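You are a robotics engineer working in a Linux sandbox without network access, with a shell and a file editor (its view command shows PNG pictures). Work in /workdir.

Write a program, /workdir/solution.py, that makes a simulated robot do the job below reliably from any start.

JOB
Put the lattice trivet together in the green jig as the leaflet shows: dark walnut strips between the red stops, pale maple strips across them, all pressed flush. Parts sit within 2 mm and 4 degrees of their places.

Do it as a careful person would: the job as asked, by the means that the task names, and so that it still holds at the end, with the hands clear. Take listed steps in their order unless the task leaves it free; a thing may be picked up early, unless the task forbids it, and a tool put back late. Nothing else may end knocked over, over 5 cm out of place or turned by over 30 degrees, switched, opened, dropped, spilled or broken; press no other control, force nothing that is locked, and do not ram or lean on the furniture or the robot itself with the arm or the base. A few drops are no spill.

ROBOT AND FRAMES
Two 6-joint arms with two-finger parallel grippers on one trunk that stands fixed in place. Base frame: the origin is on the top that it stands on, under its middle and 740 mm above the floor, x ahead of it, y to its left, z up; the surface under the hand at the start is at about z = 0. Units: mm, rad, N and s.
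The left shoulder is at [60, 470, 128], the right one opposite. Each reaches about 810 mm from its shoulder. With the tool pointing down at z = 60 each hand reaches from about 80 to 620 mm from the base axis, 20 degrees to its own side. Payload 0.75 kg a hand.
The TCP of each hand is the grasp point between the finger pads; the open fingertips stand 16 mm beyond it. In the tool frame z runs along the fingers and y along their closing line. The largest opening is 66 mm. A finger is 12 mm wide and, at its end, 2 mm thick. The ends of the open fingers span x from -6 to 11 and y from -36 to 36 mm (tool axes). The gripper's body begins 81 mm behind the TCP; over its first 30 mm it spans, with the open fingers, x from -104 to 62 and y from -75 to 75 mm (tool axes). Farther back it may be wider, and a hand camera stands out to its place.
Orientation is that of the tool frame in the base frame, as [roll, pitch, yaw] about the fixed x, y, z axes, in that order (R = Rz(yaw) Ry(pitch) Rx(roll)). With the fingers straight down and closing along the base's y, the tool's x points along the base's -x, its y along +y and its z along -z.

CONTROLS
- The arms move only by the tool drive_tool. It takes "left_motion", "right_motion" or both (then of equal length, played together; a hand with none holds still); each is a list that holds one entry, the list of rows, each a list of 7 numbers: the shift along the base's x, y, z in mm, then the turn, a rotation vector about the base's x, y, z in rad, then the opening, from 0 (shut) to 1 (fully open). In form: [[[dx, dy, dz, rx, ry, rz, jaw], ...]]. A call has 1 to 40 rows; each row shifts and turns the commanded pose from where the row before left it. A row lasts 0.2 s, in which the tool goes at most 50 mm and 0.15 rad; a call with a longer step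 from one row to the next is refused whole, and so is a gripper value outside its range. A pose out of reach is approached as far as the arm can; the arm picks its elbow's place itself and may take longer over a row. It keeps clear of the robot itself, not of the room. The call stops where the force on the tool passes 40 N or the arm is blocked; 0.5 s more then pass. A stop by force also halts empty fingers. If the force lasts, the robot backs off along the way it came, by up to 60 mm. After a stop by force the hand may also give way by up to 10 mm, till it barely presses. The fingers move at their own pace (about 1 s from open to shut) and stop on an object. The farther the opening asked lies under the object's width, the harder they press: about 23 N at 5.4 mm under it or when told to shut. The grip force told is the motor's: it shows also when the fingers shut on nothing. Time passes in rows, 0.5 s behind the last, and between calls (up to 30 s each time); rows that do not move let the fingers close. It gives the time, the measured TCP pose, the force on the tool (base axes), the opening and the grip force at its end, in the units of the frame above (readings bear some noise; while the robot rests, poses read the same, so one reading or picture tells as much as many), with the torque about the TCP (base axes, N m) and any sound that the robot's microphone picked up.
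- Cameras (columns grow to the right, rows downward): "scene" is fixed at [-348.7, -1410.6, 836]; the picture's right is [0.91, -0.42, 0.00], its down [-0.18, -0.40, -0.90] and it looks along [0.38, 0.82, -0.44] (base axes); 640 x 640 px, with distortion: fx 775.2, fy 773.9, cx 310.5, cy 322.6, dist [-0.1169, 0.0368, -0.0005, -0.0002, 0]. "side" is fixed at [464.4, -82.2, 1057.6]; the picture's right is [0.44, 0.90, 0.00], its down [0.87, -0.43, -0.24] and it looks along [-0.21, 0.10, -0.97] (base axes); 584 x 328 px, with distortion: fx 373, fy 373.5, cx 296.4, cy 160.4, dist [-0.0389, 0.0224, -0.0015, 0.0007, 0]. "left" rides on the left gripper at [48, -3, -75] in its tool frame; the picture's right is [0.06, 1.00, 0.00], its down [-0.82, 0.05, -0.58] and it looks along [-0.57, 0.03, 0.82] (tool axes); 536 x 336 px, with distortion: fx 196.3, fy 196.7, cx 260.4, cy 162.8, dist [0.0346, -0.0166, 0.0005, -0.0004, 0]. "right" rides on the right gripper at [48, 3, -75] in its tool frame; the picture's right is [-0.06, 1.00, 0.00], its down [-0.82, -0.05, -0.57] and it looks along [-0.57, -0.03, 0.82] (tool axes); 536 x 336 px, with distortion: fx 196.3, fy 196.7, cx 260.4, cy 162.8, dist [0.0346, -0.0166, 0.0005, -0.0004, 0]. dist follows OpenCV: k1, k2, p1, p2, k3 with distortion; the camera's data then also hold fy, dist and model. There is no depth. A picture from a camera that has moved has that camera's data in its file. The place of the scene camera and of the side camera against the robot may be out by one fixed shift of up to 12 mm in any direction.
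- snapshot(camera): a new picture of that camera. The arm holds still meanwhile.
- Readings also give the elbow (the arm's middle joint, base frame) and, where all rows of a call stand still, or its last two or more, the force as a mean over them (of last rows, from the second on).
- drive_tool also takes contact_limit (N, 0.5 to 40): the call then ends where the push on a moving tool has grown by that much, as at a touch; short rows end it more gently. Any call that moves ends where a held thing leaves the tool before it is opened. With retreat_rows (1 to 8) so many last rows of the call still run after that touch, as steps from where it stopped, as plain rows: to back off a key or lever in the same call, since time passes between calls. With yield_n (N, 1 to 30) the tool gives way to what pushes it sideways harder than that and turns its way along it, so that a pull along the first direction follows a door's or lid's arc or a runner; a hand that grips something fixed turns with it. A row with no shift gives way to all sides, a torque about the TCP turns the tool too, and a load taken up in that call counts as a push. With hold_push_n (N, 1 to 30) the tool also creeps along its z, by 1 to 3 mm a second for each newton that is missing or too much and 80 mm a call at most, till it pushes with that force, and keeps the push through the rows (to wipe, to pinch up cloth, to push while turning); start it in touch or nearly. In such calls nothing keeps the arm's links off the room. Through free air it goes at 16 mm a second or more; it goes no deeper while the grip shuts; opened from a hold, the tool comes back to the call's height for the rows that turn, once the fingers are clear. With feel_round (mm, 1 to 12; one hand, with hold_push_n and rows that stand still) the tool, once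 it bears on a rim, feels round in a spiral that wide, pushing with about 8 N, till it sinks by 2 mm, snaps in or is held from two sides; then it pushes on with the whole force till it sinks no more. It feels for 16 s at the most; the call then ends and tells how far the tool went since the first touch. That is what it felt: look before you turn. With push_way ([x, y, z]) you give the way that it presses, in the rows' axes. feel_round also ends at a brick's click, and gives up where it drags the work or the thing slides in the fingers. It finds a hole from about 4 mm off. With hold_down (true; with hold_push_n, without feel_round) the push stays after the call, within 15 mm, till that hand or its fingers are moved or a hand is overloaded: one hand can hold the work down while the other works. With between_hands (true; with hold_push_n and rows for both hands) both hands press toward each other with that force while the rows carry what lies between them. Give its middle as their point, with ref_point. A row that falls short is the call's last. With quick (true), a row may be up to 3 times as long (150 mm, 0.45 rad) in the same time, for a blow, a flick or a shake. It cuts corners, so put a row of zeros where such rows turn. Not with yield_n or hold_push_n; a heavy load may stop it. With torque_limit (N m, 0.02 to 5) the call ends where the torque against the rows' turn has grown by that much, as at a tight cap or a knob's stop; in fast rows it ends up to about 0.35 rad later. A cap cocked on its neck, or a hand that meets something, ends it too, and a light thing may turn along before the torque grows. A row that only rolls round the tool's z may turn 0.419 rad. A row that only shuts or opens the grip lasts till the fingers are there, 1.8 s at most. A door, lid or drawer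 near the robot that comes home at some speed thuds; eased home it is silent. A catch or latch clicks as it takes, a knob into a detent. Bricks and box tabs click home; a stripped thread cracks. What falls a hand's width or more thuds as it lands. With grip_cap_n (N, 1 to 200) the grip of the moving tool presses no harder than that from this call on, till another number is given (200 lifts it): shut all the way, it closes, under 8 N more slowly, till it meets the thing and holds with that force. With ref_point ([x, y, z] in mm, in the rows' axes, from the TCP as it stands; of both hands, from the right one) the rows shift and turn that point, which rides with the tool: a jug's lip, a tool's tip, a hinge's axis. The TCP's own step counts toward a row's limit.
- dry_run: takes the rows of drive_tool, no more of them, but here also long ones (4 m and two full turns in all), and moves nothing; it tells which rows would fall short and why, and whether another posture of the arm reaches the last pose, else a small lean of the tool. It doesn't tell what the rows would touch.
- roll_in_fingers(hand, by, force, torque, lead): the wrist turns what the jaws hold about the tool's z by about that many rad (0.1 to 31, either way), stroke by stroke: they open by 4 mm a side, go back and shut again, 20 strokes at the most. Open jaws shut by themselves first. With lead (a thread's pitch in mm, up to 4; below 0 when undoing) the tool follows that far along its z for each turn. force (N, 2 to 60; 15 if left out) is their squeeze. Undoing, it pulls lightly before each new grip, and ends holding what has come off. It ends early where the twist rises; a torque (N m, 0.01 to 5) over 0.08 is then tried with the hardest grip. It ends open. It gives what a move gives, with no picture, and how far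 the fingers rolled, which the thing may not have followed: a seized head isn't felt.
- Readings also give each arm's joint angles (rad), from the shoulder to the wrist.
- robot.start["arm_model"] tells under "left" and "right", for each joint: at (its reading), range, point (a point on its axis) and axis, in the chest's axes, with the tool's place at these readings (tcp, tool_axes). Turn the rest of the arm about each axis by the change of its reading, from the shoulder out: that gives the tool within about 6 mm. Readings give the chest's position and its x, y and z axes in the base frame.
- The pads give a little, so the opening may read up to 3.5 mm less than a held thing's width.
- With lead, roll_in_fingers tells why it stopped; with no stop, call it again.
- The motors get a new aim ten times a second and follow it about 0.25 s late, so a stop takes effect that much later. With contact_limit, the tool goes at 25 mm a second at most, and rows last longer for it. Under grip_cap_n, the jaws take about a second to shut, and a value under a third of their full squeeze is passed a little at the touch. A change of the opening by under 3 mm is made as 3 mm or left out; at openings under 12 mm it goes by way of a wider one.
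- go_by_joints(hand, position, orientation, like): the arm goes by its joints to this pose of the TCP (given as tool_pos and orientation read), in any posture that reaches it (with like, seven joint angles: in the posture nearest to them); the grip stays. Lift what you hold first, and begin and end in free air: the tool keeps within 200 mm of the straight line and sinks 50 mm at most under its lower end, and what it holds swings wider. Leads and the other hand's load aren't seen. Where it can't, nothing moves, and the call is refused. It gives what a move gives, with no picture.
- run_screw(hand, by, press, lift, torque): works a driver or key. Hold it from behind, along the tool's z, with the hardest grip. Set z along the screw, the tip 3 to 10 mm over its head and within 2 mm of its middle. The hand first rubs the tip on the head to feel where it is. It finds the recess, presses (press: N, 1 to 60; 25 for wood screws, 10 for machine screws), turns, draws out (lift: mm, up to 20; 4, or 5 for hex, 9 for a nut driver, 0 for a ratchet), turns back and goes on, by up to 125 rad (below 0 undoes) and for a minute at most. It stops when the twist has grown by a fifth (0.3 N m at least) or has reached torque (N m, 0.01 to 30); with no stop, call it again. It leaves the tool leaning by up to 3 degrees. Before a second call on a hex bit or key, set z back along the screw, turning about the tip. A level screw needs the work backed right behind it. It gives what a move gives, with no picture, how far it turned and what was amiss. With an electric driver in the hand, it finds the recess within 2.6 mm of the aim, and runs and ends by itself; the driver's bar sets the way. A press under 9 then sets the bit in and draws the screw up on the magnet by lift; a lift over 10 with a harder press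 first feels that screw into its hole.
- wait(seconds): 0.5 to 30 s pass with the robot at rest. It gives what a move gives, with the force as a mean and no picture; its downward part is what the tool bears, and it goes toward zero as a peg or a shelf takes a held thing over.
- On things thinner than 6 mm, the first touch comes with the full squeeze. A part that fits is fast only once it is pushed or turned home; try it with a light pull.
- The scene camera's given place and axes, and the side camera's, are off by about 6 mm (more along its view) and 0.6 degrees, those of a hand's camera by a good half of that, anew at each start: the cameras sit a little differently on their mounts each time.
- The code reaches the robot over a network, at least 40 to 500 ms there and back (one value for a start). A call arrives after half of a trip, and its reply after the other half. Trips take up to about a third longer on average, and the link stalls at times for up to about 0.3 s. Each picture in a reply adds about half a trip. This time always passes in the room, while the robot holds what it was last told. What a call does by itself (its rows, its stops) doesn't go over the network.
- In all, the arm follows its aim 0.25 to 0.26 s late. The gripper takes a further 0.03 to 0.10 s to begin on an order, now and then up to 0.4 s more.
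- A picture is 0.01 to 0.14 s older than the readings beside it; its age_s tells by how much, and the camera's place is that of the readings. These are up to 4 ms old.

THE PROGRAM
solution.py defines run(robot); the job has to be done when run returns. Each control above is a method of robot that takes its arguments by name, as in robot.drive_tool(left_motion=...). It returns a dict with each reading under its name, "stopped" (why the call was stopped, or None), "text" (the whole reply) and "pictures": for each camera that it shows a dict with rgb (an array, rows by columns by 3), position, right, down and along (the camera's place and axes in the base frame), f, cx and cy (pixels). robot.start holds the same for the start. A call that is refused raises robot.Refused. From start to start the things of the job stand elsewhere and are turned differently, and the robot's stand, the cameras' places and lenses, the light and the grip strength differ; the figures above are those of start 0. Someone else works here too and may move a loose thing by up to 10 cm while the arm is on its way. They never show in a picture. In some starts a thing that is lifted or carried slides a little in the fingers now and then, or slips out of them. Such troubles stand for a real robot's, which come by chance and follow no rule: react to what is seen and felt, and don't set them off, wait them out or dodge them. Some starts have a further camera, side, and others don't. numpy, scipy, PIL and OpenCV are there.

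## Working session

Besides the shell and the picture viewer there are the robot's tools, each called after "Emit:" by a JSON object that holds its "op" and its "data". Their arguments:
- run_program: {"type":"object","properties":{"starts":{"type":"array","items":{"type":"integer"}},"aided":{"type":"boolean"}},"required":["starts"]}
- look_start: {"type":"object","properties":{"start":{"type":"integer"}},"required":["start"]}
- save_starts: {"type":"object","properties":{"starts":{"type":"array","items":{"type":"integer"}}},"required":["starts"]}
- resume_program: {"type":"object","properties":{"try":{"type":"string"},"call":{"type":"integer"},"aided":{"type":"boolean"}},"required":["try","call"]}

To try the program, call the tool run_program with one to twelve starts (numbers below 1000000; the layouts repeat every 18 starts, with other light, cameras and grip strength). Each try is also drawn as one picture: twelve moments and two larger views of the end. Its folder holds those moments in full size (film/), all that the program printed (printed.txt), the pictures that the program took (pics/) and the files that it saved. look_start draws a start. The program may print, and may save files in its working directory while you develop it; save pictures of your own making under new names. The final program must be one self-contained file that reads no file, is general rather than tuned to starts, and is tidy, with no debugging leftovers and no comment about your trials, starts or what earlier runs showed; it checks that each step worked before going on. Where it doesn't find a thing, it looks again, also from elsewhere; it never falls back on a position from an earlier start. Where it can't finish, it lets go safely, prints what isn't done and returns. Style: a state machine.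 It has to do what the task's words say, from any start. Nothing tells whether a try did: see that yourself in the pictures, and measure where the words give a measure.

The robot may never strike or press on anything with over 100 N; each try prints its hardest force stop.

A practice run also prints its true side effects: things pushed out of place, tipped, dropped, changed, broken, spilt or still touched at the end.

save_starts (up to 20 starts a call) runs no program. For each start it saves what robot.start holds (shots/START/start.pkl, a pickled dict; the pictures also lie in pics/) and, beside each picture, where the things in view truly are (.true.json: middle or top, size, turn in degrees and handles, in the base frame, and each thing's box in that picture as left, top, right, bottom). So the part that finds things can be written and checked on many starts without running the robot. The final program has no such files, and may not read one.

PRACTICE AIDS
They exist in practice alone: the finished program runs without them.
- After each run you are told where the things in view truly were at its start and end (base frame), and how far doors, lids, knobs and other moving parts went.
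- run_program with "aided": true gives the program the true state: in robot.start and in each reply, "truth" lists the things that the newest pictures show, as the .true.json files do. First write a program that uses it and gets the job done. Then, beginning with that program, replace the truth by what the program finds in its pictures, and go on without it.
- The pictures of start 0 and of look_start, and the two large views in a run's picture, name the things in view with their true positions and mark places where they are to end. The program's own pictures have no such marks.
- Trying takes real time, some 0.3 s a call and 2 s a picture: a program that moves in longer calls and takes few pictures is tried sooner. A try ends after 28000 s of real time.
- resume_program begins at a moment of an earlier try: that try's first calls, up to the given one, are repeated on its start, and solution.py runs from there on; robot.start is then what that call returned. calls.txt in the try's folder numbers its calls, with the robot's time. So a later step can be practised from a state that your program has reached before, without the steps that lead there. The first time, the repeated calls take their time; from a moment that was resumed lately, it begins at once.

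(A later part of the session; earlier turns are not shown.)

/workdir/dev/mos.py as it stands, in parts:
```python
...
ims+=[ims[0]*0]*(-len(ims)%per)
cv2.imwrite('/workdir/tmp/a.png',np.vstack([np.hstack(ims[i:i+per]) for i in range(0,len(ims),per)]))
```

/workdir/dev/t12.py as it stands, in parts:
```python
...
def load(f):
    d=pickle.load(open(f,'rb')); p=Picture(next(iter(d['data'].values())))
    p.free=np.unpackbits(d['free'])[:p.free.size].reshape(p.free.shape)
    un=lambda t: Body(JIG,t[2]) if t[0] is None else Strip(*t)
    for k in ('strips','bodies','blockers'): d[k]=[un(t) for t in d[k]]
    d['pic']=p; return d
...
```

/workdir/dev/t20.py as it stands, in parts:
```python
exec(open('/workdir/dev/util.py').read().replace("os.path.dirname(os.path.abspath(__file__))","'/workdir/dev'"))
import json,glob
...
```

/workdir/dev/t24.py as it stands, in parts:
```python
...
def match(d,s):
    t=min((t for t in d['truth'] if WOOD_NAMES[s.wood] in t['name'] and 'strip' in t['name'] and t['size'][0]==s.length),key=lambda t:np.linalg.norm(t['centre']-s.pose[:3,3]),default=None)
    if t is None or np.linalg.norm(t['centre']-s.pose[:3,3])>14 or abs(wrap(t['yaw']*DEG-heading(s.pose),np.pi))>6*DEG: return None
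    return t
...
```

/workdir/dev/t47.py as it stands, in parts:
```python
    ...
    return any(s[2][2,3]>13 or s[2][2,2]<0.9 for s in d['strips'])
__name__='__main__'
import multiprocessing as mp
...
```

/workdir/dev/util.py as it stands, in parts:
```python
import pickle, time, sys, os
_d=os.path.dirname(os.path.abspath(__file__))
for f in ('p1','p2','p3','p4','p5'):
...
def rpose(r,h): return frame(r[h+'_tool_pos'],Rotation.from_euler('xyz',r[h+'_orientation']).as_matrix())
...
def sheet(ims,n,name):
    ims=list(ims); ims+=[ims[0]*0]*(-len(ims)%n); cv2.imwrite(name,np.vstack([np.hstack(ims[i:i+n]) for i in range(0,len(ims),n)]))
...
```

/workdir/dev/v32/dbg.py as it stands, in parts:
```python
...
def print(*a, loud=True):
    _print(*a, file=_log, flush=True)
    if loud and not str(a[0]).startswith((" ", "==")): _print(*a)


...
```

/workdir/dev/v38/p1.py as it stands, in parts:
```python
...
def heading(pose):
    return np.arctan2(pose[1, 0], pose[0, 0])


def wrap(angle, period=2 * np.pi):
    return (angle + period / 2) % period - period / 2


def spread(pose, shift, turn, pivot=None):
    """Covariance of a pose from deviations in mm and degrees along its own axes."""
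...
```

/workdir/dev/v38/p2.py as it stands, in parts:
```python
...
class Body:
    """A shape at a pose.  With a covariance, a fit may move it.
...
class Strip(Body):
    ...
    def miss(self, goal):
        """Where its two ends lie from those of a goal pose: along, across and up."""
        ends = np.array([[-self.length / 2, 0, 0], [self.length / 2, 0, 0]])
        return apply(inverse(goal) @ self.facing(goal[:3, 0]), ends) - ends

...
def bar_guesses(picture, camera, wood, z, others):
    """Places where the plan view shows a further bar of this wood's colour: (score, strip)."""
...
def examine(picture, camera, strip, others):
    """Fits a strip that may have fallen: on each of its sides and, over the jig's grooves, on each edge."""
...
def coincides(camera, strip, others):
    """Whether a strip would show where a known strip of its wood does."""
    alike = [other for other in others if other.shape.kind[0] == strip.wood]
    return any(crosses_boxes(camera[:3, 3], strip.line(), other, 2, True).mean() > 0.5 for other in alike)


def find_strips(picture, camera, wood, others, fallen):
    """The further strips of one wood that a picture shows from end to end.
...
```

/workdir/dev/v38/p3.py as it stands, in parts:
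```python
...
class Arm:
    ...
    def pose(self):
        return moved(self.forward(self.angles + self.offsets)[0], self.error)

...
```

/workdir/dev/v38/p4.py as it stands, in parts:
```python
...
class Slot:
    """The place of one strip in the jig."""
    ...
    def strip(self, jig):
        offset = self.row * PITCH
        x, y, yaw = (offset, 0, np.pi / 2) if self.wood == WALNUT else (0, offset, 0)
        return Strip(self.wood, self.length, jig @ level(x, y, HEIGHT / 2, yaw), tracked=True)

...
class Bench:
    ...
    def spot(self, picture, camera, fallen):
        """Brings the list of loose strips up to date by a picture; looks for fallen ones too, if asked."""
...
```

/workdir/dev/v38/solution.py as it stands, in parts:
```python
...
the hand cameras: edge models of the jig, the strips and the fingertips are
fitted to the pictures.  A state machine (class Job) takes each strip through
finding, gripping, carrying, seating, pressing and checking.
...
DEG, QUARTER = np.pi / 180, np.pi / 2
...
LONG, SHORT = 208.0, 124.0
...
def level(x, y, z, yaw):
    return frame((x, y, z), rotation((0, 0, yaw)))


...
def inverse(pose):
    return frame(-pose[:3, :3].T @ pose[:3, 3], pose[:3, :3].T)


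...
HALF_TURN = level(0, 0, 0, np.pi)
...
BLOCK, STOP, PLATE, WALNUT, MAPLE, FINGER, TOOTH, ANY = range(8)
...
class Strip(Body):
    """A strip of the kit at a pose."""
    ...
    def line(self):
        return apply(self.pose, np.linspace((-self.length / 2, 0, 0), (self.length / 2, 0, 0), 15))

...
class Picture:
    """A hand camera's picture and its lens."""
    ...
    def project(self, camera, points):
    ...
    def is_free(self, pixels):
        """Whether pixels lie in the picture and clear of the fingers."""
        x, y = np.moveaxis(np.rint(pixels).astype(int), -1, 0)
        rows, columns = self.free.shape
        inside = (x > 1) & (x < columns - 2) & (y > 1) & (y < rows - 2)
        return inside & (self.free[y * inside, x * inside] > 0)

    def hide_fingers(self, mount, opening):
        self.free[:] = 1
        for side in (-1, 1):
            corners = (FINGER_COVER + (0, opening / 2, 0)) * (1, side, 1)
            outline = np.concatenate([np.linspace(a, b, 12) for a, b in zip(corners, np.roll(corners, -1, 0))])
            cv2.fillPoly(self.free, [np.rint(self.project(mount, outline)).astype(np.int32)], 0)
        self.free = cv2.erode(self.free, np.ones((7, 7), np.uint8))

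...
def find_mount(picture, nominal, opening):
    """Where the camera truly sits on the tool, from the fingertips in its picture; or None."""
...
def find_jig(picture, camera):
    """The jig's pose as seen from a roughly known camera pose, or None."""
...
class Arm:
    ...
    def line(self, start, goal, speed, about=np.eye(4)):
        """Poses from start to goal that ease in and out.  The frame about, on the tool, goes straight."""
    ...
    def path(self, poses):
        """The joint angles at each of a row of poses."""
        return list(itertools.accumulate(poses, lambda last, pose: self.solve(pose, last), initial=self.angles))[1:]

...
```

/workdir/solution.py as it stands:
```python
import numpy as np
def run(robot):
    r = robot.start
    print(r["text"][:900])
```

Emit:
{"op": "resume_program", "data": {"try": "039_start412", "call": 290}}

```text
start 412: the program ran to its end; ended at 479 s after 0 calls; force stops 0; side effects: none; picture: runs/045_start412/film.png
truly, at the start (base frame, mm): long walnut strip middle [317.0, 37.0, 9.0], turned 8.0 degrees; long walnut strip middle [380.0, 133.0, 9.0], turned 3.0 degrees; long walnut strip middle [355.0, 185.0, 9.0], turned -3.0 degrees; short walnut strip middle [292.0, 87.0, 9.0], turned 2.0 degrees; short walnut strip middle [284.0, 255.0, 9.0], turned 15.0 degrees; long maple strip middle [348.0, -288.0, 9.0], turned 1.0 degrees; long maple strip middle [475.0, -381.0, 9.0], turned 2.0 degrees; long maple strip middle [348.0, -434.0, 9.0], turned 11.0 degrees; short maple strip middle [302.0, -337.0, 9.0], turned -2.0 degrees; short maple strip middle [486.0, -545.0, 9.0], turned 7.0 degrees; leaflet middle [623.0, -55.0, 133.0], turned -92.0 degrees; buffing cloth middle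 [390.0, 415.0, 21.0], its own corners [[401.0, 412.0, 1.0], [413.0, 489.0, 1.0], [317.0, 429.0, 1.0], [355.0, 295.0, 10.0]], 19% lying open
truly, at the end (base frame, mm): long walnut strip middle [329.0, -120.0, 21.0], turned 90.0 degrees; long walnut strip middle [371.0, -120.0, 21.0], turned -90.0 degrees; long walnut strip middle [413.0, -120.0, 21.0], turned -90.0 degrees; short walnut strip middle [266.0, -118.0, 21.0], turned -104.0 degrees; short walnut strip middle [284.0, 255.0, 9.0], turned 15.0 degrees; long maple strip middle [348.0, -288.0, 9.0], turned 1.0 degrees; long maple strip middle [475.0, -381.0, 9.0], turned 2.0 degrees; long maple strip middle [348.0, -434.0, 9.0], turned 11.0 degrees; short maple strip middle [302.0, -337.0, 9.0], turned -2.0 degrees; short maple strip middle [486.0, -545.0, 9.0], turned 7.0 degrees; buffing cloth middle [390.0, 415.0, 21.0], its own corners [[401.0, 412.0, 1.0], [413.0, 489.0, 1.0], [317.0, 429.0, 1.0], [355.0, 295.0, 10.0]], 19% lying open; leaflet middle [623.0, -55.0, 133.0], turned -92.0 degrees; cork rubbing block middle [516.0, 760.0, 25.0], turned -70.0 degrees
time: 478.6
left_tool_pos: [275.4, 460.1, 196.5]
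left_orientation: [3.103, -0.003, -3.119]
left_ft_force: [-0.9, -1.7, -0.4]
left_ft_torque: [0.04, -0.08, 0.0]
left_width: 28.2
left_finger_force: 0.0
left_joint angles: [0.08, -0.468, 0.0, 2.128, -0.037, 1.489, 0.105]
left_elbow: [-21.9, 477.0, 423.0]
right_tool_pos: [257.1, -138.5, 34.9]
right_orientation: [3.119, 0.264, -1.505]
right_ft_force: [3.6, 4.2, -2.2]
right_ft_torque: [-0.04, 0.11, 0.01]
right_width: 28.3
right_finger_force: 0.0
right_joint angles: [0.939, 0.176, 0.0, 2.061, 0.279, 0.735, -0.894]
right_elbow: [126.0, -380.0, 412.8]
right joints allow a turn about the tool's z of: [3.84, -2.094]
chest position: [-0.1, -0.0, 128.1]
chest axes: [[1.0, 0.0, 0.0], [0.0, 1.0, 0.0], [0.0, 0.0, 1.0]]
```

```bash
cd /workdir && cp dev/v38/solution.py solution.py && python - <<'E'
import re,glob,numpy as np,collections
d=collections.defaultdict(list)
for f in glob.glob('runs/03[3-7]_start*/log.txt')+glob.glob('runs/02[5-9]_start*/log.txt')+glob.glob('runs/03[01]_start*/log.txt'):
    for l in open(f):
        m=re.match(r'\s+(\w+).* F \[(.*)\]',l)
        if m: d[m[1]].append(np.linalg.norm([float(x) for x in m[2].split()]))
for k,v in d.items(): print(k,len(v),np.percentile(v,[50,90,99,100]).round(1))
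E
cat > dev/t55.py <<'E'
exec(open('/workdir/dev/util.py').read().replace("os.path.dirname(os.path.abspath(__file__))","'/workdir/dev'"))
import json,glob
R='/workdir/runs/039_start412/pics/'
def pic(f):
    d=json.load(open(f[:-3]+'json')); d['rgb']=cv2.imread(f)[:,:,::-1]; return Picture(d)
st=pickle.load(open(glob.glob('/workdir/shots/*/start.pkl')[0],'rb'))
mounts={}
for h in ('left','right'):
    nominal=inverse(rpose(st,h))@Picture(st['pictures'][h]).read_pose
    mounts[h]=find_mount(pic(R+f'000_{h}.png'),nominal,66.1)
jig=level(371,-120,12,0)
cases=[]
for f in sorted(glob.glob(R+'*t.png'),key=lambda f:int(os.path.basename(f).split('_')[0])):
    n=int(os.path.basename(f).split('_')[0]); h=f.split('_')[-1][:-4]
    if n<340 or n>1000: continue
    p=pic(f); p.hide_fingers(mounts[h],66)
    px=p.project(p.read_pose,Strip(WALNUT,SHORT,level(231,-108,16,-127*DEG)).line())
    if p.is_free(px).mean()<0.7: continue
    s=find_jig(p,p.read_pose)
    if s is None: print(n,'nojig'); continue
    s=s if s[0,0]>0 else s@HALF_TURN
    cam=jig@inverse(s)@p.read_pose
    cases.append((n,h,f,cam)); print(n,h,cam[:3,3],p.is_free(px).mean().round(2),flush=True)
pickle.dump((cases,mounts),open('/workdir/dev/c412.pkl','wb'))
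E
timeout 550 python dev/t55.py
```

```text
level 1268 [ 3.2  6.6 13.1 18.5]
pushed 1606 [ 9.4 18.1 20.2 21.9]
down 824 [12.1 18.9 20.6 21.9]
pressed 1092 [13.6 20.7 23.5 27.3]
slid 56 [10.4 13.6 16.1 17.6]
tip 123 [ 8.7 13.3 17.4 18.8]
348 right [ 269.21 -203.16  165.44] 0.87
354 right [268.69 -19.13 150.13] 1.0
359 right [ 302.35 -112.92  200.8 ] 1.0
368 right [ 377.18 -123.53  182.89] 1.0
371 right [384.12 -98.57 188.69] 1.0
374 right [ 435.7  -129.87  188.86] 1.0
377 right [ 302.2  -126.98  250.84] 1.0
381 right [ 283.1  -200.18  223.98] 0.73
387 right [299.58 -46.76 218.38] 0.8
390 right [ 254.96 -363.1   327.04] 1.0
397 right [ 317.99 -488.55  322.87] 1.0
406 left [256.36 117.52 324.45] 1.0
409 left [318.95 243.88 320.91] 1.0
419 left [196.86 116.95 327.44] 1.0
440 right [ 319.91 -368.2   322.26] 1.0
444 right [ 190.11 -187.53  324.65] 1.0
447 right [ 202.7  -355.81  324.83] 1.0
454 right [ 300.87 -136.12  322.  ] 0.8
457 right [ 294.32 -107.93  323.32] 0.93
460 right [207.74 -48.77 318.36] 1.0
463 right [323.59   2.48 323.54] 1.0
471 left [302.   149.3  316.39] 1.0
512 nojig
545 right [ 308.82 -128.37  192.09] 1.0
548 nojig
559 nojig
568 right [ 307.77 -127.39  192.04] 1.0
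581 right [ 280.75 -207.54  183.01] 0.8
583 nojig
587 nojig
591 nojig
606 right [ 316.97 -488.65  324.09] 1.0
609 right [ 255.73 -354.88  322.76] 1.0
621 left [257.47 117.55 324.39] 1.0
624 left [318.16 245.39 320.94] 1.0
634 left [197.83 116.89 327.55] 1.0
645 right [ 604.5  -291.25  329.62] 1.0
661 right [ 320.89 -367.43  321.31] 1.0
664 right [ 190.74 -186.57  323.62] 1.0
667 right [ 304.67 -134.5   322.56] 0.8
670 right [ 294.07 -106.91  322.07] 0.93
673 right [208.83 -49.65 319.35] 1.0
676 right [324.16   3.27 322.87] 1.0
685 left [304.38 150.78 317.28] 1.0
688 left [316.06 272.32 326.57] 1.0
694 left [255.03 140.64 323.63] 0.93
699 right [ 262.18 -331.51  323.93] 1.0
706 right [ 316.91 -462.21  319.26] 1.0
712 right [ 321.59 -343.31  321.63] 0.93
715 right [ 192.27 -162.35  322.53] 1.0
728 right [ 194.81 -331.75  328.16] 1.0
736 nojig
753 right [ 297.35 -113.81  321.  ] 0.87
756 right [282.94 -97.26 323.03] 1.0
760 right [315.54  13.11 320.91] 1.0
765 left [314.27 159.02 319.11] 1.0
768 left [166.72  94.61 327.93] 1.0
790 right [ 257.14 -383.86  324.24] 1.0
797 right [ 315.92 -513.92  322.52] 1.0
805 left [256.17  91.7  323.9 ] 1.0
808 left [319.76 220.62 319.4 ] 1.0
817 left [195.69  90.26 327.47] 0.93
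826 right [ 299.39 -155.75  319.66] 0.8
841 right [ 319.25 -394.34  320.96] 1.0
844 right [ 190.93 -212.64  324.47] 1.0
851 nojig
854 right [ 298.98 -118.3   320.52] 0.87
857 right [208.66 -73.57 319.85] 1.0
860 right [324.25 -17.81 323.8 ] 1.0
863 right [188.87  24.49 321.98] 1.0
866 right [288.84  28.89 322.49] 1.0
869 right [ 258.92 -357.23  325.29] 1.0
875 right [ 317.65 -487.97  320.48] 1.0
884 left [256.   118.83 324.03] 1.0
887 left [319.63 243.82 320.07] 1.0
896 left [195.78 119.71 324.69] 1.0
917 right [ 319.76 -368.27  323.15] 1.0
920 right [ 191.65 -186.6   322.26] 1.0
923 right [ 202.36 -356.1   324.99] 1.0
929 right [ 298.66 -134.83  322.22] 0.87
932 right [ 295.14 -107.91  322.77] 0.93
935 right [209.07 -50.19 318.24] 1.0
938 right [322.65   4.49 323.69] 1.0
946 left [303.37 151.24 318.2 ] 1.0
949 left [316.62 271.61 325.46] 1.0
956 left [256.8  141.82 323.85] 0.93
961 right [ 260.53 -332.19  324.12] 1.0
967 right [ 318.15 -462.07  319.91] 1.0
973 right [ 320.96 -343.21  321.45] 0.87
976 right [ 191.19 -162.31  323.54] 1.0
989 right [ 194.87 -333.32  325.78] 1.0
997 nojig
```

```bash
cd /workdir && cat > dev/t56.py <<'E'
exec(open('/workdir/dev/util.py').read().replace("os.path.dirname(os.path.abspath(__file__))","'/workdir/dev'"))
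import json,glob
from multiprocessing import Pool
def pic(f):
    d=json.load(open(f[:-3]+'json')); d['rgb']=cv2.imread(f)[:,:,::-1]; return Picture(d)
cases,mounts=pickle.load(open('/workdir/dev/c412.pkl','rb'))
jig=level(371,-120,12,0)
def desc(s): return f"{s.length} {s.pose[:3,3]} hd {heading(s.pose)/DEG:.0f} slope {np.arcsin(s.pose[2,0])/DEG:.1f} roll {np.arctan2(s.pose[2,1],s.pose[2,2])/DEG:.0f} sup {s.support:.2f} n {s.shown} like {s.likeness:.2f} ends {s.ends} tr {s.tracked}"
def one(c):
    n,h,f,cam=c
    p=pic(f); p.hide_fingers(mounts[h],66)
    others=[Body(JIG,jig)]+[Slot(WALNUT,r).strip(jig) for r in ((0,1,-1) if n<540 else (0,1,-1,-2))]
    out=[f'{n} {cam[:3,3]}']
    for s in find_strips(p,cam,WALNUT,others,True): out.append('  found '+desc(s))
    gs=sorted([g for z in (9,24,39) for g in bar_guesses(p,cam,WALNUT,z,others)],key=lambda g:-g[0])
    k=0
    for i,(sc,g) in enumerate(gs):
        if g.length==SHORT and np.linalg.norm(g.pose[:2,3]-(231,-108))<30 and k<2:
            k+=1; g.cov=spread(g.pose,(6,5,2.5),(0.5,0.8,3)); s=examine(p,cam,g,others); out.append(f'  guess {i} {sc:.0f} {g.pose[:3,3]} {heading(g.pose)/DEG:.0f} -> '+desc(s))
    return '\n'.join(out)
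if __name__=='__main__':
    cv2.setNumThreads(1)
    with Pool(os.cpu_count()) as P:
        for o in P.map(one,cases[:32]): print(o)
E
nproc; OMP_NUM_THREADS=1 timeout 550 python dev/t56.py
```

```text
2
348 [ 269.21 -203.16  165.44]
  found 124.0 [ 232.63 -105.78   15.34] hd 44 slope 7.8 roll -97 sup 0.99 n 105 like 0.93 ends (True, True) tr True
  guess 5 32 [ 237.52 -112.13   24.  ] 51 -> 124.0 [ 232.63 -105.78   15.34] hd 44 slope 7.8 roll -97 sup 0.99 n 105 like 0.93 ends (True, True) tr True
  guess 6 32 [ 246.74 -122.49   39.  ] 48 -> 124.0 [ 244.94 -112.96   37.94] hd 49 slope -3.0 roll 9 sup 0.61 n 110 like 0.00 ends (True, False) tr True
354 [268.69 -19.13 150.13]
  guess 231 23 [246.33 -85.01  24.  ] 42 -> 124.0 [253.8  -85.6   22.51] hd 46 slope 11.4 roll -1 sup 0.53 n 108 like 0.78 ends (False, True) tr True
  guess 317 22 [244.84 -84.34  24.  ] 39 -> 124.0 [243.31 -87.94  15.26] hd 39 slope -2.6 roll -9 sup 0.37 n 75 like 0.44 ends (False, True) tr False
359 [ 302.35 -112.92  200.8 ]
  found 124.0 [ 232.09 -105.87   14.8 ] hd 44 slope 7.6 roll -97 sup 1.00 n 125 like 0.87 ends (True, True) tr True
  guess 0 43 [ 249.93 -101.87   39.  ] 45 -> 124.0 [ 232.09 -105.87   14.8 ] hd 44 slope 7.6 roll -97 sup 1.00 n 125 like 0.87 ends (True, True) tr True
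  guess 1 41 [ 250.68 -103.17   39.  ] 48 -> 124.0 [ 232.12 -105.89   14.91] hd 44 slope 7.7 roll -97 sup 1.00 n 125 like 0.87 ends (True, True) tr True
368 [ 377.18 -123.53  182.89]
  found 124.0 [ 228.83 -105.31   11.81] hd 44 slope 7.3 roll -98 sup 1.00 n 103 like 0.92 ends (True, True) tr True
  guess 32 40 [ 251.95 -103.05   24.  ] 48 -> 124.0 [ 228.83 -105.31   11.81] hd 44 slope 7.3 roll -98 sup 1.00 n 103 like 0.92 ends (True, True) tr True
  guess 51 37 [248.29 -95.35   9.  ] 51 -> 124.0 [245.89 -94.19  13.07] hd 50 slope -0.7 roll 90 sup 0.27 n 93 like 0.22 ends (False, True) tr False
371 [384.12 -98.57 188.69]
  found 208.0 [ 371.79 -164.06   19.59] hd -1 slope -1.5 roll -42 sup 0.82 n 135 like 0.69 ends (True, True) tr True
  found 208.0 [ 372.53 -121.38   21.89] hd -0 slope -0.4 roll 0 sup 0.93 n 103 like 0.83 ends (True, True) tr True
374 [ 435.7  -129.87  188.86]
  guess 27 41 [ 255.95 -103.38   24.  ] 48 -> 124.0 [256.88 -98.24  24.22] hd 51 slope -2.8 roll -88 sup 0.59 n 119 like 0.85 ends (True, False) tr True
  guess 37 39 [ 254.72 -103.91   24.  ] 51 -> 124.0 [ 235.58 -109.75   20.7 ] hd 48 slope 3.7 roll -102 sup 0.74 n 124 like 0.84 ends (False, True) tr True
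377 [ 302.2  -126.98  250.84]
  guess 23 40 [ 247.56 -104.33   39.  ] 48 -> 124.0 [ 232.46 -107.1    19.28] hd 45 slope 1.6 roll -96 sup 0.88 n 142 like 0.95 ends (False, True) tr True
  guess 27 37 [ 246.78 -104.53   39.  ] 45 -> 124.0 [ 232.79 -107.7    21.67] hd 45 slope 1.2 roll -96 sup 0.87 n 142 like 0.95 ends (False, True) tr True
381 [ 283.1  -200.18  223.98]
  guess 68 31 [ 246.19 -114.92   39.  ] 48 -> 124.0 [ 234.36 -109.14   23.03] hd 47 slope 0.4 roll -94 sup 0.88 n 104 like 0.97 ends (False, True) tr True
  guess 85 30 [ 246.05 -112.62   39.  ] 45 -> 124.0 [ 234.42 -109.26   23.29] hd 47 slope 0.2 roll -94 sup 0.88 n 104 like 0.97 ends (False, True) tr True
387 [299.58 -46.76 218.38]
  guess 116 30 [247.99 -91.09   9.  ] 42 -> 124.0 [246.92 -96.49   9.94] hd 43 slope 0.2 roll -2 sup 0.59 n 70 like 0.92 ends (False, False) tr False
  guess 122 30 [248.68 -93.4    9.  ] 45 -> 124.0 [247.02 -96.83   9.76] hd 43 slope -0.0 roll -2 sup 0.64 n 74 like 0.88 ends (False, False) tr False
390 [ 254.96 -363.1   327.04]
  guess 67 35 [ 235.49 -136.25   39.  ] 48 -> 124.0 [ 237.3  -132.61   41.93] hd 52 slope 1.2 roll -5 sup 0.34 n 124 like 0.21 ends (False, True) tr False
  guess 79 34 [ 239.32 -128.09   39.  ] 51 -> 124.0 [ 234.16 -113.14   24.92] hd 47 slope 2.8 roll -99 sup 1.00 n 122 like 0.95 ends (True, True) tr True
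397 [ 317.99 -488.55  322.87]
  guess 429 19 [ 244.39 -131.17   24.  ] 42 -> 124.0 [ 236.81 -120.29   27.46] hd 48 slope 3.2 roll -98 sup 1.00 n 121 like 0.93 ends (True, True) tr True
406 [256.36 117.52 324.45]
  guess 78 22 [241.7  -87.13  24.  ] 39 -> 124.0 [ 233.07 -104.8    17.46] hd 44 slope 8.3 roll -98 sup 0.93 n 131 like 0.98 ends (True, True) tr True
  guess 106 21 [244.8  -85.04  24.  ] 42 -> 124.0 [238.06 -97.33  22.66] hd 40 slope 2.0 roll -99 sup 0.78 n 132 like 0.97 ends (True, False) tr True
409 [318.95 243.88 320.91]
  found 124.0 [290.43 253.15  24.12] hd 15 slope 4.1 roll 2 sup 0.91 n 130 like 0.71 ends (True, True) tr True
  found 124.0 [284.81 252.81   3.93] hd 15 slope 1.5 roll -1 sup 1.00 n 131 like 0.97 ends (True, True) tr False
  found 124.0 [333.14 -44.44  38.99] hd -84 slope 3.9 roll 0 sup 0.80 n 80 like 0.86 ends (True, True) tr True
  guess 299 21 [253.55 -93.76   9.  ] 48 -> 124.0 [ 231.96 -109.58   12.26] hd 43 slope 7.4 roll -93 sup 0.99 n 111 like 0.98 ends (True, True) tr True
  guess 302 21 [253.35 -95.84   9.  ] 51 -> 124.0 [ 231.26 -112.23   10.02] hd 43 slope 7.2 roll -92 sup 0.97 n 104 like 0.98 ends (True, False) tr True
419 [196.86 116.95 327.44]
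  guess 246 19 [234.58 -84.52  24.  ] 39 -> 124.0 [239.57 -82.38  23.28] hd 38 slope -0.1 roll -93 sup 0.54 n 92 like 0.00 ends (True, False) tr False
  guess 253 18 [229.7  -79.35  39.  ] 45 -> 124.0 [233.49 -80.82  36.14] hd 45 slope -1.0 roll -90 sup 0.59 n 97 like 0.89 ends (True, False) tr True
440 [ 319.91 -368.2   322.26]
  guess 79 42 [ 242.88 -100.46    9.  ] 54 -> 124.0 [ 233.29 -107.3    17.29] hd 46 slope 4.6 roll -96 sup 1.00 n 120 like 0.91 ends (True, True) tr True
  guess 87 41 [ 241.12 -116.49   24.  ] 54 -> 124.0 [ 234.88 -110.84   21.84] hd 48 slope 2.6 roll -97 sup 1.00 n 123 like 0.90 ends (True, True) tr True
444 [ 190.11 -187.53  324.65]
  guess 95 33 [ 237.69 -107.77   39.  ] 48 -> 124.0 [ 232.04 -108.17   32.88] hd 44 slope 2.4 roll -92 sup 0.82 n 135 like 0.84 ends (True, False) tr True
  guess 122 30 [ 238.26 -107.07   39.  ] 45 -> 124.0 [ 232.03 -108.12   32.41] hd 44 slope 2.4 roll -93 sup 0.81 n 135 like 0.87 ends (True, False) tr True
447 [ 202.7  -355.81  324.83]
  guess 38 38 [ 236.65 -130.71   39.  ] 48 -> 124.0 [ 236.78 -125.65   40.34] hd 51 slope -0.3 roll -175 sup 0.44 n 120 like 0.61 ends (True, True) tr False
  guess 67 34 [ 235.59 -128.85   39.  ] 51 -> 124.0 [ 232.   -115.91   28.4 ] hd 46 slope 2.3 roll -98 sup 1.00 n 121 like 0.93 ends (True, True) tr True
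454 [ 300.87 -136.12  322.  ]
  guess 281 31 [ 248.72 -101.24   39.  ] 48 -> 124.0 [ 232.74 -107.84   22.62] hd 45 slope 1.3 roll -94 sup 0.89 n 124 like 0.91 ends (False, True) tr True
  guess 295 30 [248.58 -98.42  24.  ] 48 -> 124.0 [ 233.62 -107.48   23.19] hd 45 slope 0.9 roll -10 sup 0.87 n 104 like 0.11 ends (False, True) tr False
457 [ 294.32 -107.93  323.32]
  guess 863 32 [248.35 -98.55  39.  ] 45 -> 124.0 [ 232.13 -105.98   13.27] hd 44 slope 7.4 roll -97 sup 0.87 n 119 like 0.93 ends (True, True) tr True
  guess 877 31 [ 248.88 -100.25   39.  ] 48 -> 124.0 [ 232.78 -108.02   27.17] hd 44 slope 3.4 roll -93 sup 0.81 n 131 like 0.93 ends (False, True) tr True
460 [207.74 -48.77 318.36]
  guess 81 29 [233.95 -96.49  39.  ] 45 -> 124.0 [ 232.41 -106.2    17.54] hd 44 slope 10.2 roll -95 sup 0.89 n 145 like 0.97 ends (True, True) tr True
  guess 82 29 [235.36 -95.08  39.  ] 45 -> 124.0 [ 230.99 -105.93   23.  ] hd 42 slope 1.7 roll -96 sup 0.84 n 146 like 0.97 ends (False, True) tr True
463 [323.59   2.48 323.54]
  guess 174 37 [248.11 -92.39  24.  ] 48 -> 124.0 [239.97 -99.09  21.63] hd 43 slope -0.6 roll -95 sup 0.74 n 139 like 0.97 ends (True, False) tr True
  guess 176 36 [249.66 -88.72  39.  ] 45 -> 124.0 [245.25 -92.56  37.04] hd 43 slope 0.9 roll -92 sup 0.66 n 133 like 0.97 ends (True, False) tr True
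471 [302.   149.3  316.39]
  guess 252 29 [237.06 -93.05  24.  ] 39 -> 124.0 [ 233.44 -102.76   19.19] hd 44 slope 8.9 roll -95 sup 0.98 n 127 like 0.98 ends (True, True) tr True
  guess 333 28 [ 232.77 -106.82    9.  ] 39 -> 124.0 [ 231.31 -111.49    8.78] hd 43 slope 6.9 roll -93 sup 0.99 n 106 like 0.98 ends (True, False) tr True
545 [ 308.82 -128.37  192.09]
  found 124.0 [ 231.13 -107.05   14.2 ] hd 53 slope 6.8 roll -98 sup 1.00 n 120 like 0.87 ends (True, True) tr True
  guess 13 40 [ 245.59 -101.3    24.  ] 60 -> 124.0 [ 231.13 -107.05   14.2 ] hd 53 slope 6.8 roll -98 sup 1.00 n 120 like 0.87 ends (True, True) tr True
  guess 16 37 [246.4  -96.84   9.  ] 57 -> 124.0 [ 238.35 -109.57    1.66] hd 55 slope 2.0 roll -162 sup 0.84 n 85 like 0.63 ends (True, True) tr True
568 [ 307.77 -127.39  192.04]
  guess 15 39 [ 245.14 -101.47   24.  ] 60 -> 124.0 [ 231.91 -107.73   16.28] hd 55 slope 2.7 roll -11 sup 0.76 n 108 like 0.09 ends (False, True) tr False
  guess 22 37 [ 247.77 -105.3    24.  ] 54 -> 124.0 [ 243.54 -101.25   29.53] hd 56 slope -1.2 roll 1 sup 0.61 n 126 like 0.06 ends (True, False) tr True
581 [ 280.75 -207.54  183.01]
  guess 78 31 [ 240.81 -111.76   24.  ] 60 -> 124.0 [ 232.   -107.2    14.99] hd 53 slope 7.1 roll -98 sup 0.98 n 108 like 0.88 ends (True, True) tr True
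  guess 84 30 [ 239.75 -109.27    9.  ] 57 -> 124.0 [ 239.95 -111.72   10.26] hd 54 slope 2.5 roll 14 sup 0.61 n 84 like 0.40 ends (True, True) tr False
606 [ 316.97 -488.65  324.09]
  guess 452 18 [ 238.39 -129.31   24.  ] 63 -> 124.0 [ 235.88 -121.83   26.95] hd 57 slope 3.0 roll -98 sup 1.00 n 125 like 0.92 ends (True, True) tr True
  guess 455 18 [ 243.45 -131.5    24.  ] 57 -> 124.0 [ 236.13 -122.98   27.92] hd 57 slope 2.8 roll -96 sup 0.99 n 126 like 0.93 ends (True, True) tr True
609 [ 255.73 -354.88  322.76]
  guess 51 37 [ 241.16 -130.9    39.  ] 57 -> 124.0 [ 233.44 -113.75   23.45] hd 55 slope 3.6 roll -96 sup 1.00 n 131 like 0.96 ends (True, True) tr True
  guess 77 36 [ 239.3  -129.88   39.  ] 60 -> 124.0 [ 233.7  -115.44   25.77] hd 55 slope 2.7 roll -101 sup 1.00 n 129 like 0.94 ends (True, True) tr True
621 [257.47 117.55 324.39]
  guess 50 28 [235.1  -82.22  39.  ] 51 -> 124.0 [238.12 -86.88  37.05] hd 52 slope 4.6 roll -102 sup 0.79 n 127 like 0.98 ends (True, True) tr True
  guess 55 27 [237.25 -80.85  39.  ] 48 -> 124.0 [238.1  -87.06  36.74] hd 52 slope 4.5 roll -102 sup 0.79 n 127 like 0.98 ends (True, True) tr True
624 [318.16 245.39 320.94]
  found 208.0 [335.43 -81.94  36.29] hd -90 slope -3.1 roll 2 sup 0.85 n 114 like 0.77 ends (True, True) tr True
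  found 124.0 [334.71 -69.87  24.08] hd -90 slope 0.4 roll 90 sup 0.93 n 58 like 0.64 ends (True, True) tr True
  guess 281 19 [243.55 -93.93   9.  ] 48 -> 124.0 [ 230.54 -112.73   10.79] hd 52 slope 6.8 roll -92 sup 0.99 n 104 like 0.98 ends (True, False) tr True
  guess 282 19 [243.82 -90.84   9.  ] 42 -> 124.0 [ 234.59 -108.15   10.91] hd 49 slope 2.2 roll -91 sup 0.95 n 95 like 0.97 ends (True, False) tr True
634 [197.83 116.89 327.55]
  guess 243 17 [232.49 -80.61  39.  ] 51 -> 124.0 [230.64 -98.57  27.7 ] hd 54 slope 10.2 roll -98 sup 0.94 n 114 like 0.98 ends (True, False) tr True
  guess 301 16 [228.56 -78.19  39.  ] 57 -> 124.0 [232.33 -87.38  36.99] hd 53 slope 6.9 roll -94 sup 0.85 n 107 like 0.98 ends (True, False) tr True
645 [ 604.5  -291.25  329.62]
661 [ 320.89 -367.43  321.31]
  guess 87 41 [ 242.38 -120.62   24.  ] 60 -> 124.0 [ 234.62 -113.99   23.28] hd 56 slope 2.6 roll -97 sup 0.99 n 130 like 0.93 ends (True, True) tr True
  guess 88 40 [ 246.31 -129.82   39.  ] 60 -> 124.0 [ 237.03 -119.74   30.57] hd 58 slope -0.2 roll -98 sup 0.99 n 129 like 0.93 ends (True, True) tr True
```

```bash
cd /workdir && cat > dev/t57.py <<'E'
__name__='x'; exec(open('/workdir/dev/t56.py').read())
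ims=[]
for n,h,f,cam in cases:
    if n not in (371,377,390,406,440,444,457,463,568): continue
    p=pic(f); p.hide_fingers(mounts[h],66)
    others=[Body(JIG,jig)]+[Slot(WALNUT,r).strip(jig) for r in ((0,1,-1) if n<540 else (0,1,-1,-2))]
    gs=sorted([g for z in (9,24,39) for g in bar_guesses(p,cam,WALNUT,z,others)],key=lambda g:-g[0])
    tried=[]; im=p.rgb[:,:,::-1].astype(np.uint8).copy()
    for sc,g in gs:
        if any(o.kind==g.kind and abs(o.miss(g.pose)).max()<14 for o in tried) or coincides(cam,g,others): continue
        tried.append(g)
        if len(tried)<=16:
            px=np.rint(p.project(cam,g.line())).astype(np.int32); cv2.polylines(im,[px],False,(0,255,255) if g.length==LONG else (255,255,0),1)
        if g.length==SHORT and np.linalg.norm(g.pose[:2,3]-(231,-108))<30 and abs(wrap(heading(g.pose)-48*DEG,np.pi))<15*DEG: break
    im=np.ascontiguousarray(im[::-1,::-1]); cv2.putText(im,f'{n} rank {len(tried)}',(5,25),0,0.7,(0,255,255),2); ims.append(im)
sheet(ims,3,'/workdir/tmp/a.png')
E
python dev/t57.py
```

```text
(no output)
```

View /workdir/tmp/a.png

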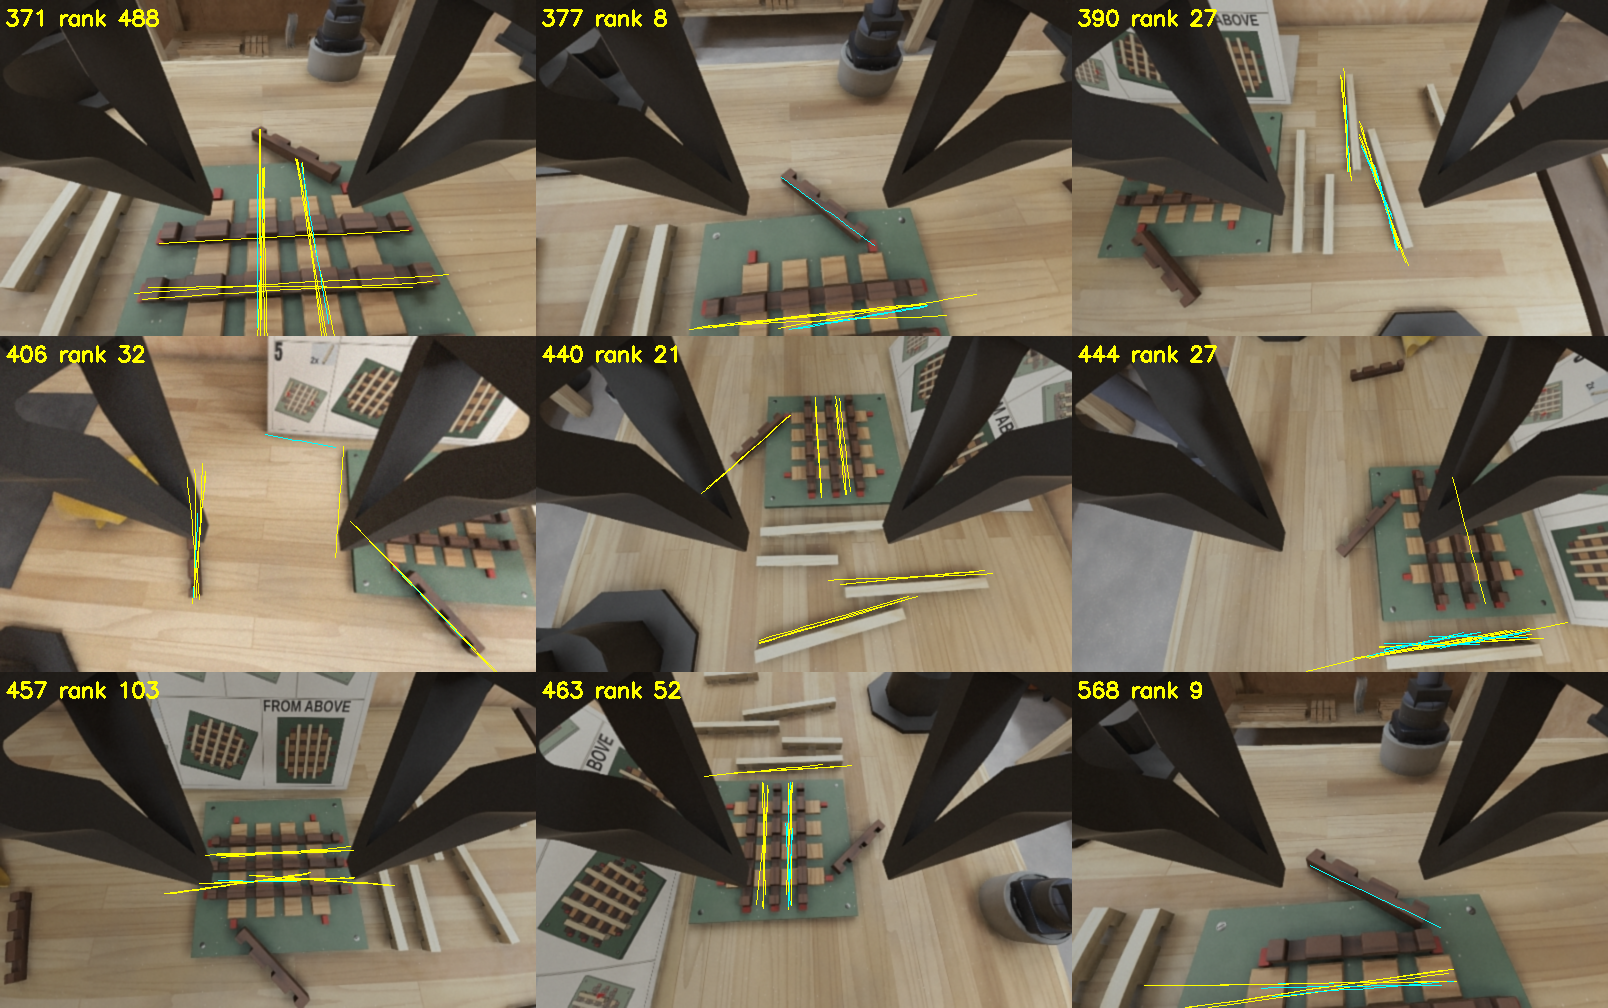

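```bash
cd /workdir && grep -l "find_strips\|\.spot(" dev/t*.py; ls -la dev/*.pkl; grep -l "fallen_cases\|cases.pkl" dev/t*.py; for f in $(grep -l "find_strips" dev/t[345]*.py | tail -4); do echo "--- $f"; head -40 $f | cut -c1-220; done; ls runs/*/d*spot.pkl | wc -l; ls runs/*/d*spot.pkl | cut -d/ -f2 | cut -c1-3 | uniq -c
```

```text
dev/t3.py
dev/t35.py
dev/t36.py
dev/t39.py
dev/t56.py
-rw-r--r-- 1 agent agent     38001 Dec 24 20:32 dev/askew.pkl
-rw-r--r-- 1 agent agent     18847 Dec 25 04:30 dev/c412.pkl
-rw-r--r-- 1 agent agent 110344959 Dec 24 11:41 dev/cases.pkl
-rw-r--r-- 1 agent agent      2625 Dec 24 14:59 dev/fallen_cases.pkl
-rw-r--r-- 1 agent agent      2648 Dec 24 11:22 dev/fing.pkl
-rw-r--r-- 1 agent agent    175783 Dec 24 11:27 dev/jigobs.pkl
dev/t10.py
dev/t31.py
dev/t32.py
dev/t35.py
dev/t9.py
--- dev/t35.py
__name__='x'; exec(open('/workdir/dev/t32.py').read().split("if sys.argv[1:]==['b']")[0])
def two(c):
    f,off=c; d,O,T=scene(f,off); P,C=d['pic'],d['camera']; rows=[]; t0=time.time()
    F=[t for t in T if t.tilt>3 or t.pose[2,3]>12]
    K=[t for t in T if t not in F]
    for wood in {t.wood for t in F}:
        for s in find_strips(P,C,wood,O+K,True):
            e=err(s,T); rows.append((s.kind,s.pose[:3,3].round(),s.roll,round(s.support,2),round(s.likeness,2),round(e[0],1),e[1],round(np.linalg.norm(s.pose[:3,3]-C[:3,3]))))
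    vis=[bool(P.plan_view(C,t.line()[None])[1].all()) for t in F]
    return f,rows,vis,[(t.wood,round(t.tilt),t.pose[:3,3].round()) for t in F],time.time()-t0
__name__='__main__'
import multiprocessing as mp
two.__module__='__main__'; sys.modules['__main__'].two=two
with mp.Pool(2) as p: R=p.map(two,pickle.load(open('/workdir/dev/fallen_cases.pkl','rb')),1)
pickle.dump(R,open('/workdir/tmp/R2.pkl','wb'))
last=None
for f,rows,vis,F,t in R:
    key=(f.split('/')[3],str(F))
    if key!=last: print('\n',key[0],' '.join(f'w{a} t{b} {c}' for a,b,c in F),end=' : '); last=key
    print(f.split('/')[-1][1:4]+('v' if any(vis) else '-')+''.join('+' if r[5]<8 and not r[6] else f'!({r[5]:.0f}{"r" if r[6] else ""},{r[3]},{r[4]})' for r in rows),end=' ')
print('\ntime',np.mean([r[4] for r in R]),np.max([r[4] for r in R]))
--- dev/t36.py
__name__='x'; exec(open('/workdir/dev/t32.py').read().split("if sys.argv[1:]==['b']")[0])
def two(f):
    d=load(f); P,C=d['pic'],d['camera']; T=truths(d,(0,0,0)); O=others_of(d)+d['blockers']; t0=time.time()
    S=[s for wood in (WALNUT,MAPLE) for s in find_strips(P,C,wood,O,False)]
    return f,len(d['strips']),[round(err(s,T)[0]) for s in S],time.time()-t0
__name__='__main__'
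import multiprocessing as mp
two.__module__='__main__'; sys.modules['__main__'].two=two
fs=[f for f in sorted(glob.glob('/workdir/runs/01[4-9]*/d0*spot.pkl')+glob.glob('/workdir/runs/02*/d0*spot.pkl')) if int(f.split('/d')[-1][:3])<16]
with mp.Pool(2) as p: R=p.map(two,fs,1)
for f,n,e,t in R: print(f[14:-8],n,e,end=' | ')
print(np.mean([r[3] for r in R]))
--- dev/t56.py
exec(open('/workdir/dev/util.py').read().replace("os.path.dirname(os.path.abspath(__file__))","'/workdir/dev'"))
import json,glob
from multiprocessing import Pool
def pic(f):
    d=json.load(open(f[:-3]+'json')); d['rgb']=cv2.imread(f)[:,:,::-1]; return Picture(d)
cases,mounts=pickle.load(open('/workdir/dev/c412.pkl','rb'))
jig=level(371,-120,12,0)
def desc(s): return f"{s.length} {s.pose[:3,3]} hd {heading(s.pose)/DEG:.0f} slope {np.arcsin(s.pose[2,0])/DEG:.1f} roll {np.arctan2(s.pose[2,1],s.pose[2,2])/DEG:.0f} sup {s.support:.2f} n {s.shown} like {s.likeness:.2f}
def one(c):
    n,h,f,cam=c
    p=pic(f); p.hide_fingers(mounts[h],66)
    others=[Body(JIG,jig)]+[Slot(WALNUT,r).strip(jig) for r in ((0,1,-1) if n<540 else (0,1,-1,-2))]
    out=[f'{n} {cam[:3,3]}']
    for s in find_strips(p,cam,WALNUT,others,True): out.append('  found '+desc(s))
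    gs=sorted([g for z in (9,24,39) for g in bar_guesses(p,cam,WALNUT,z,others)],key=lambda g:-g[0])
    k=0
    for i,(sc,g) in enumerate(gs):
        if g.length==SHORT and np.linalg.norm(g.pose[:2,3]-(231,-108))<30 and k<2:
            k+=1; g.cov=spread(g.pose,(6,5,2.5),(0.5,0.8,3)); s=examine(p,cam,g,others); out.append(f'  guess {i} {sc:.0f} {g.pose[:3,3]} {heading(g.pose)/DEG:.0f} -> '+desc(s))
    return '\n'.join(out)
if __name__=='__main__':
    cv2.setNumThreads(1)
    with Pool(os.cpu_count()) as P:
        for o in P.map(one,cases[:32]): print(o)
3059
      8 009
     22 012
     10 013
     95 014
    123 015
     10 016
      5 017
     11 018
     11 019
     24 020
    106 021
     81 022
    120 023
    538 024
     56 025
    118 026
    142 027
    624 028
    569 031
     29 033
     95 034
     84 035
    101 036
     77 037
```

```bash
cd /workdir && sed -n 1,40p dev/t32.py | cut -c1-260; python - <<'E'
__name__='x'; exec(open('/workdir/dev/t12.py').read())
d=load(sorted(glob.glob('/workdir/runs/031*/d*spot.pkl'))[100]); print(d.keys()); print(d['truth'][:2]); print(len(d['bodies']),len(d['blockers']),len(d['strips']))
E
```

```text
__name__='x'; exec(open('/workdir/dev/t30.py').read())
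def scene(f,off):
    d=load(f); jig=[b for b in d['bodies'] if b.shape is JIG][0]
    T=truths(d,off); slots=[sl.strip(jig.pose) for st in STEPS for sl in st]
    fits=lambda t,sl:t.kind==sl.kind and t.tilt<3 and abs(t.miss(sl.pose)).max()<3.5
    O=[jig]+[sl for sl in slots if any(fits(t,sl) for t in T)]
    T=[t for t in T if not any(fits(t,sl) for sl in slots)]
    return d,O,T
def err(s,T):
    best=(99,99,None)
    for t in T:
        if t.kind==s.kind:
            m=s.miss(t.pose); e=max(abs(m[:,:2]).max(),abs(m[:,2].mean()))
            if e<best[0]: best=(e,round(t.tilt/90)!=abs(s.roll),t)
    return best
def one(c):
    f,off=c; d,O,T=scene(f,off); P,C=d['pic'],d['camera']; rows=[]
    for wood in {t.wood for t in T if t.tilt>3 or t.pose[2,3]>12}:
      for z in (9,24,39):
        tried=[]
        for length,pose in bar_guesses(P,C,wood,z,O):
            g=Strip(wood,length,pose)
            if any(o.length==length and o.distance(g.line()).max()<14 for o in tried): continue
            tried.append(g)
            if len(tried)>10: break
            for q in range(4):
                a=refit(P,C,g.at(rolled(pose,q*QUARTER),spread(pose,(6,5,4),(4,3,3))),O)
                if a.support<0.3: break
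                if a.support<0.45 or a.likeness<0.3: continue
                b=track(P,C,a.at(a.pose,spread(a.pose,(7,1.5,3),(3,2,1))),O); b.likeness=likeness(P,C,b,O)
                rows.append(dict(f=f,z=z,rank=len(tried),a=(a.kind,a.pose,a.support,a.shown,a.likeness,a.ends),b=(b.kind,b.pose,b.support,b.shown,b.likeness,b.ends),ea=err(a,T)[:2],eb=err(b,T)[:2],off=off))
    return rows
if sys.argv[1:]==['b']:
    __name__='__main__'
    import multiprocessing as mp
    one.__module__='__main__'; sys.modules['__main__'].one=one
    with mp.Pool(2) as p: R=sum(p.map(one,pickle.load(open('/workdir/dev/fallen_cases.pkl','rb')),1),[])
    pickle.dump(R,open('/workdir/tmp/R.pkl','wb')); print(len(R))
dict_keys(['data', 'free', 'camera', 'strips', 'bodies', 'blockers', 'prior', 'truth', 'tool', 'pic'])
[{'name': 'long walnut strip', 'centre': [321.0, -70.0, 21.0], 'size': [208.0, 14.0, 18.0], 'yaw': 90.0, 'tilt': 0, 'foot_top_z': [12.0, 30.0]}, {'name': 'long walnut strip', 'centre': [363.0, -70.0, 21.0], 'size': [208.0, 14.0, 18.0], 'yaw': 90.0, 'tilt': 0, 'foot_top_z': [12.0, 30.0]}]
5 6 0
```

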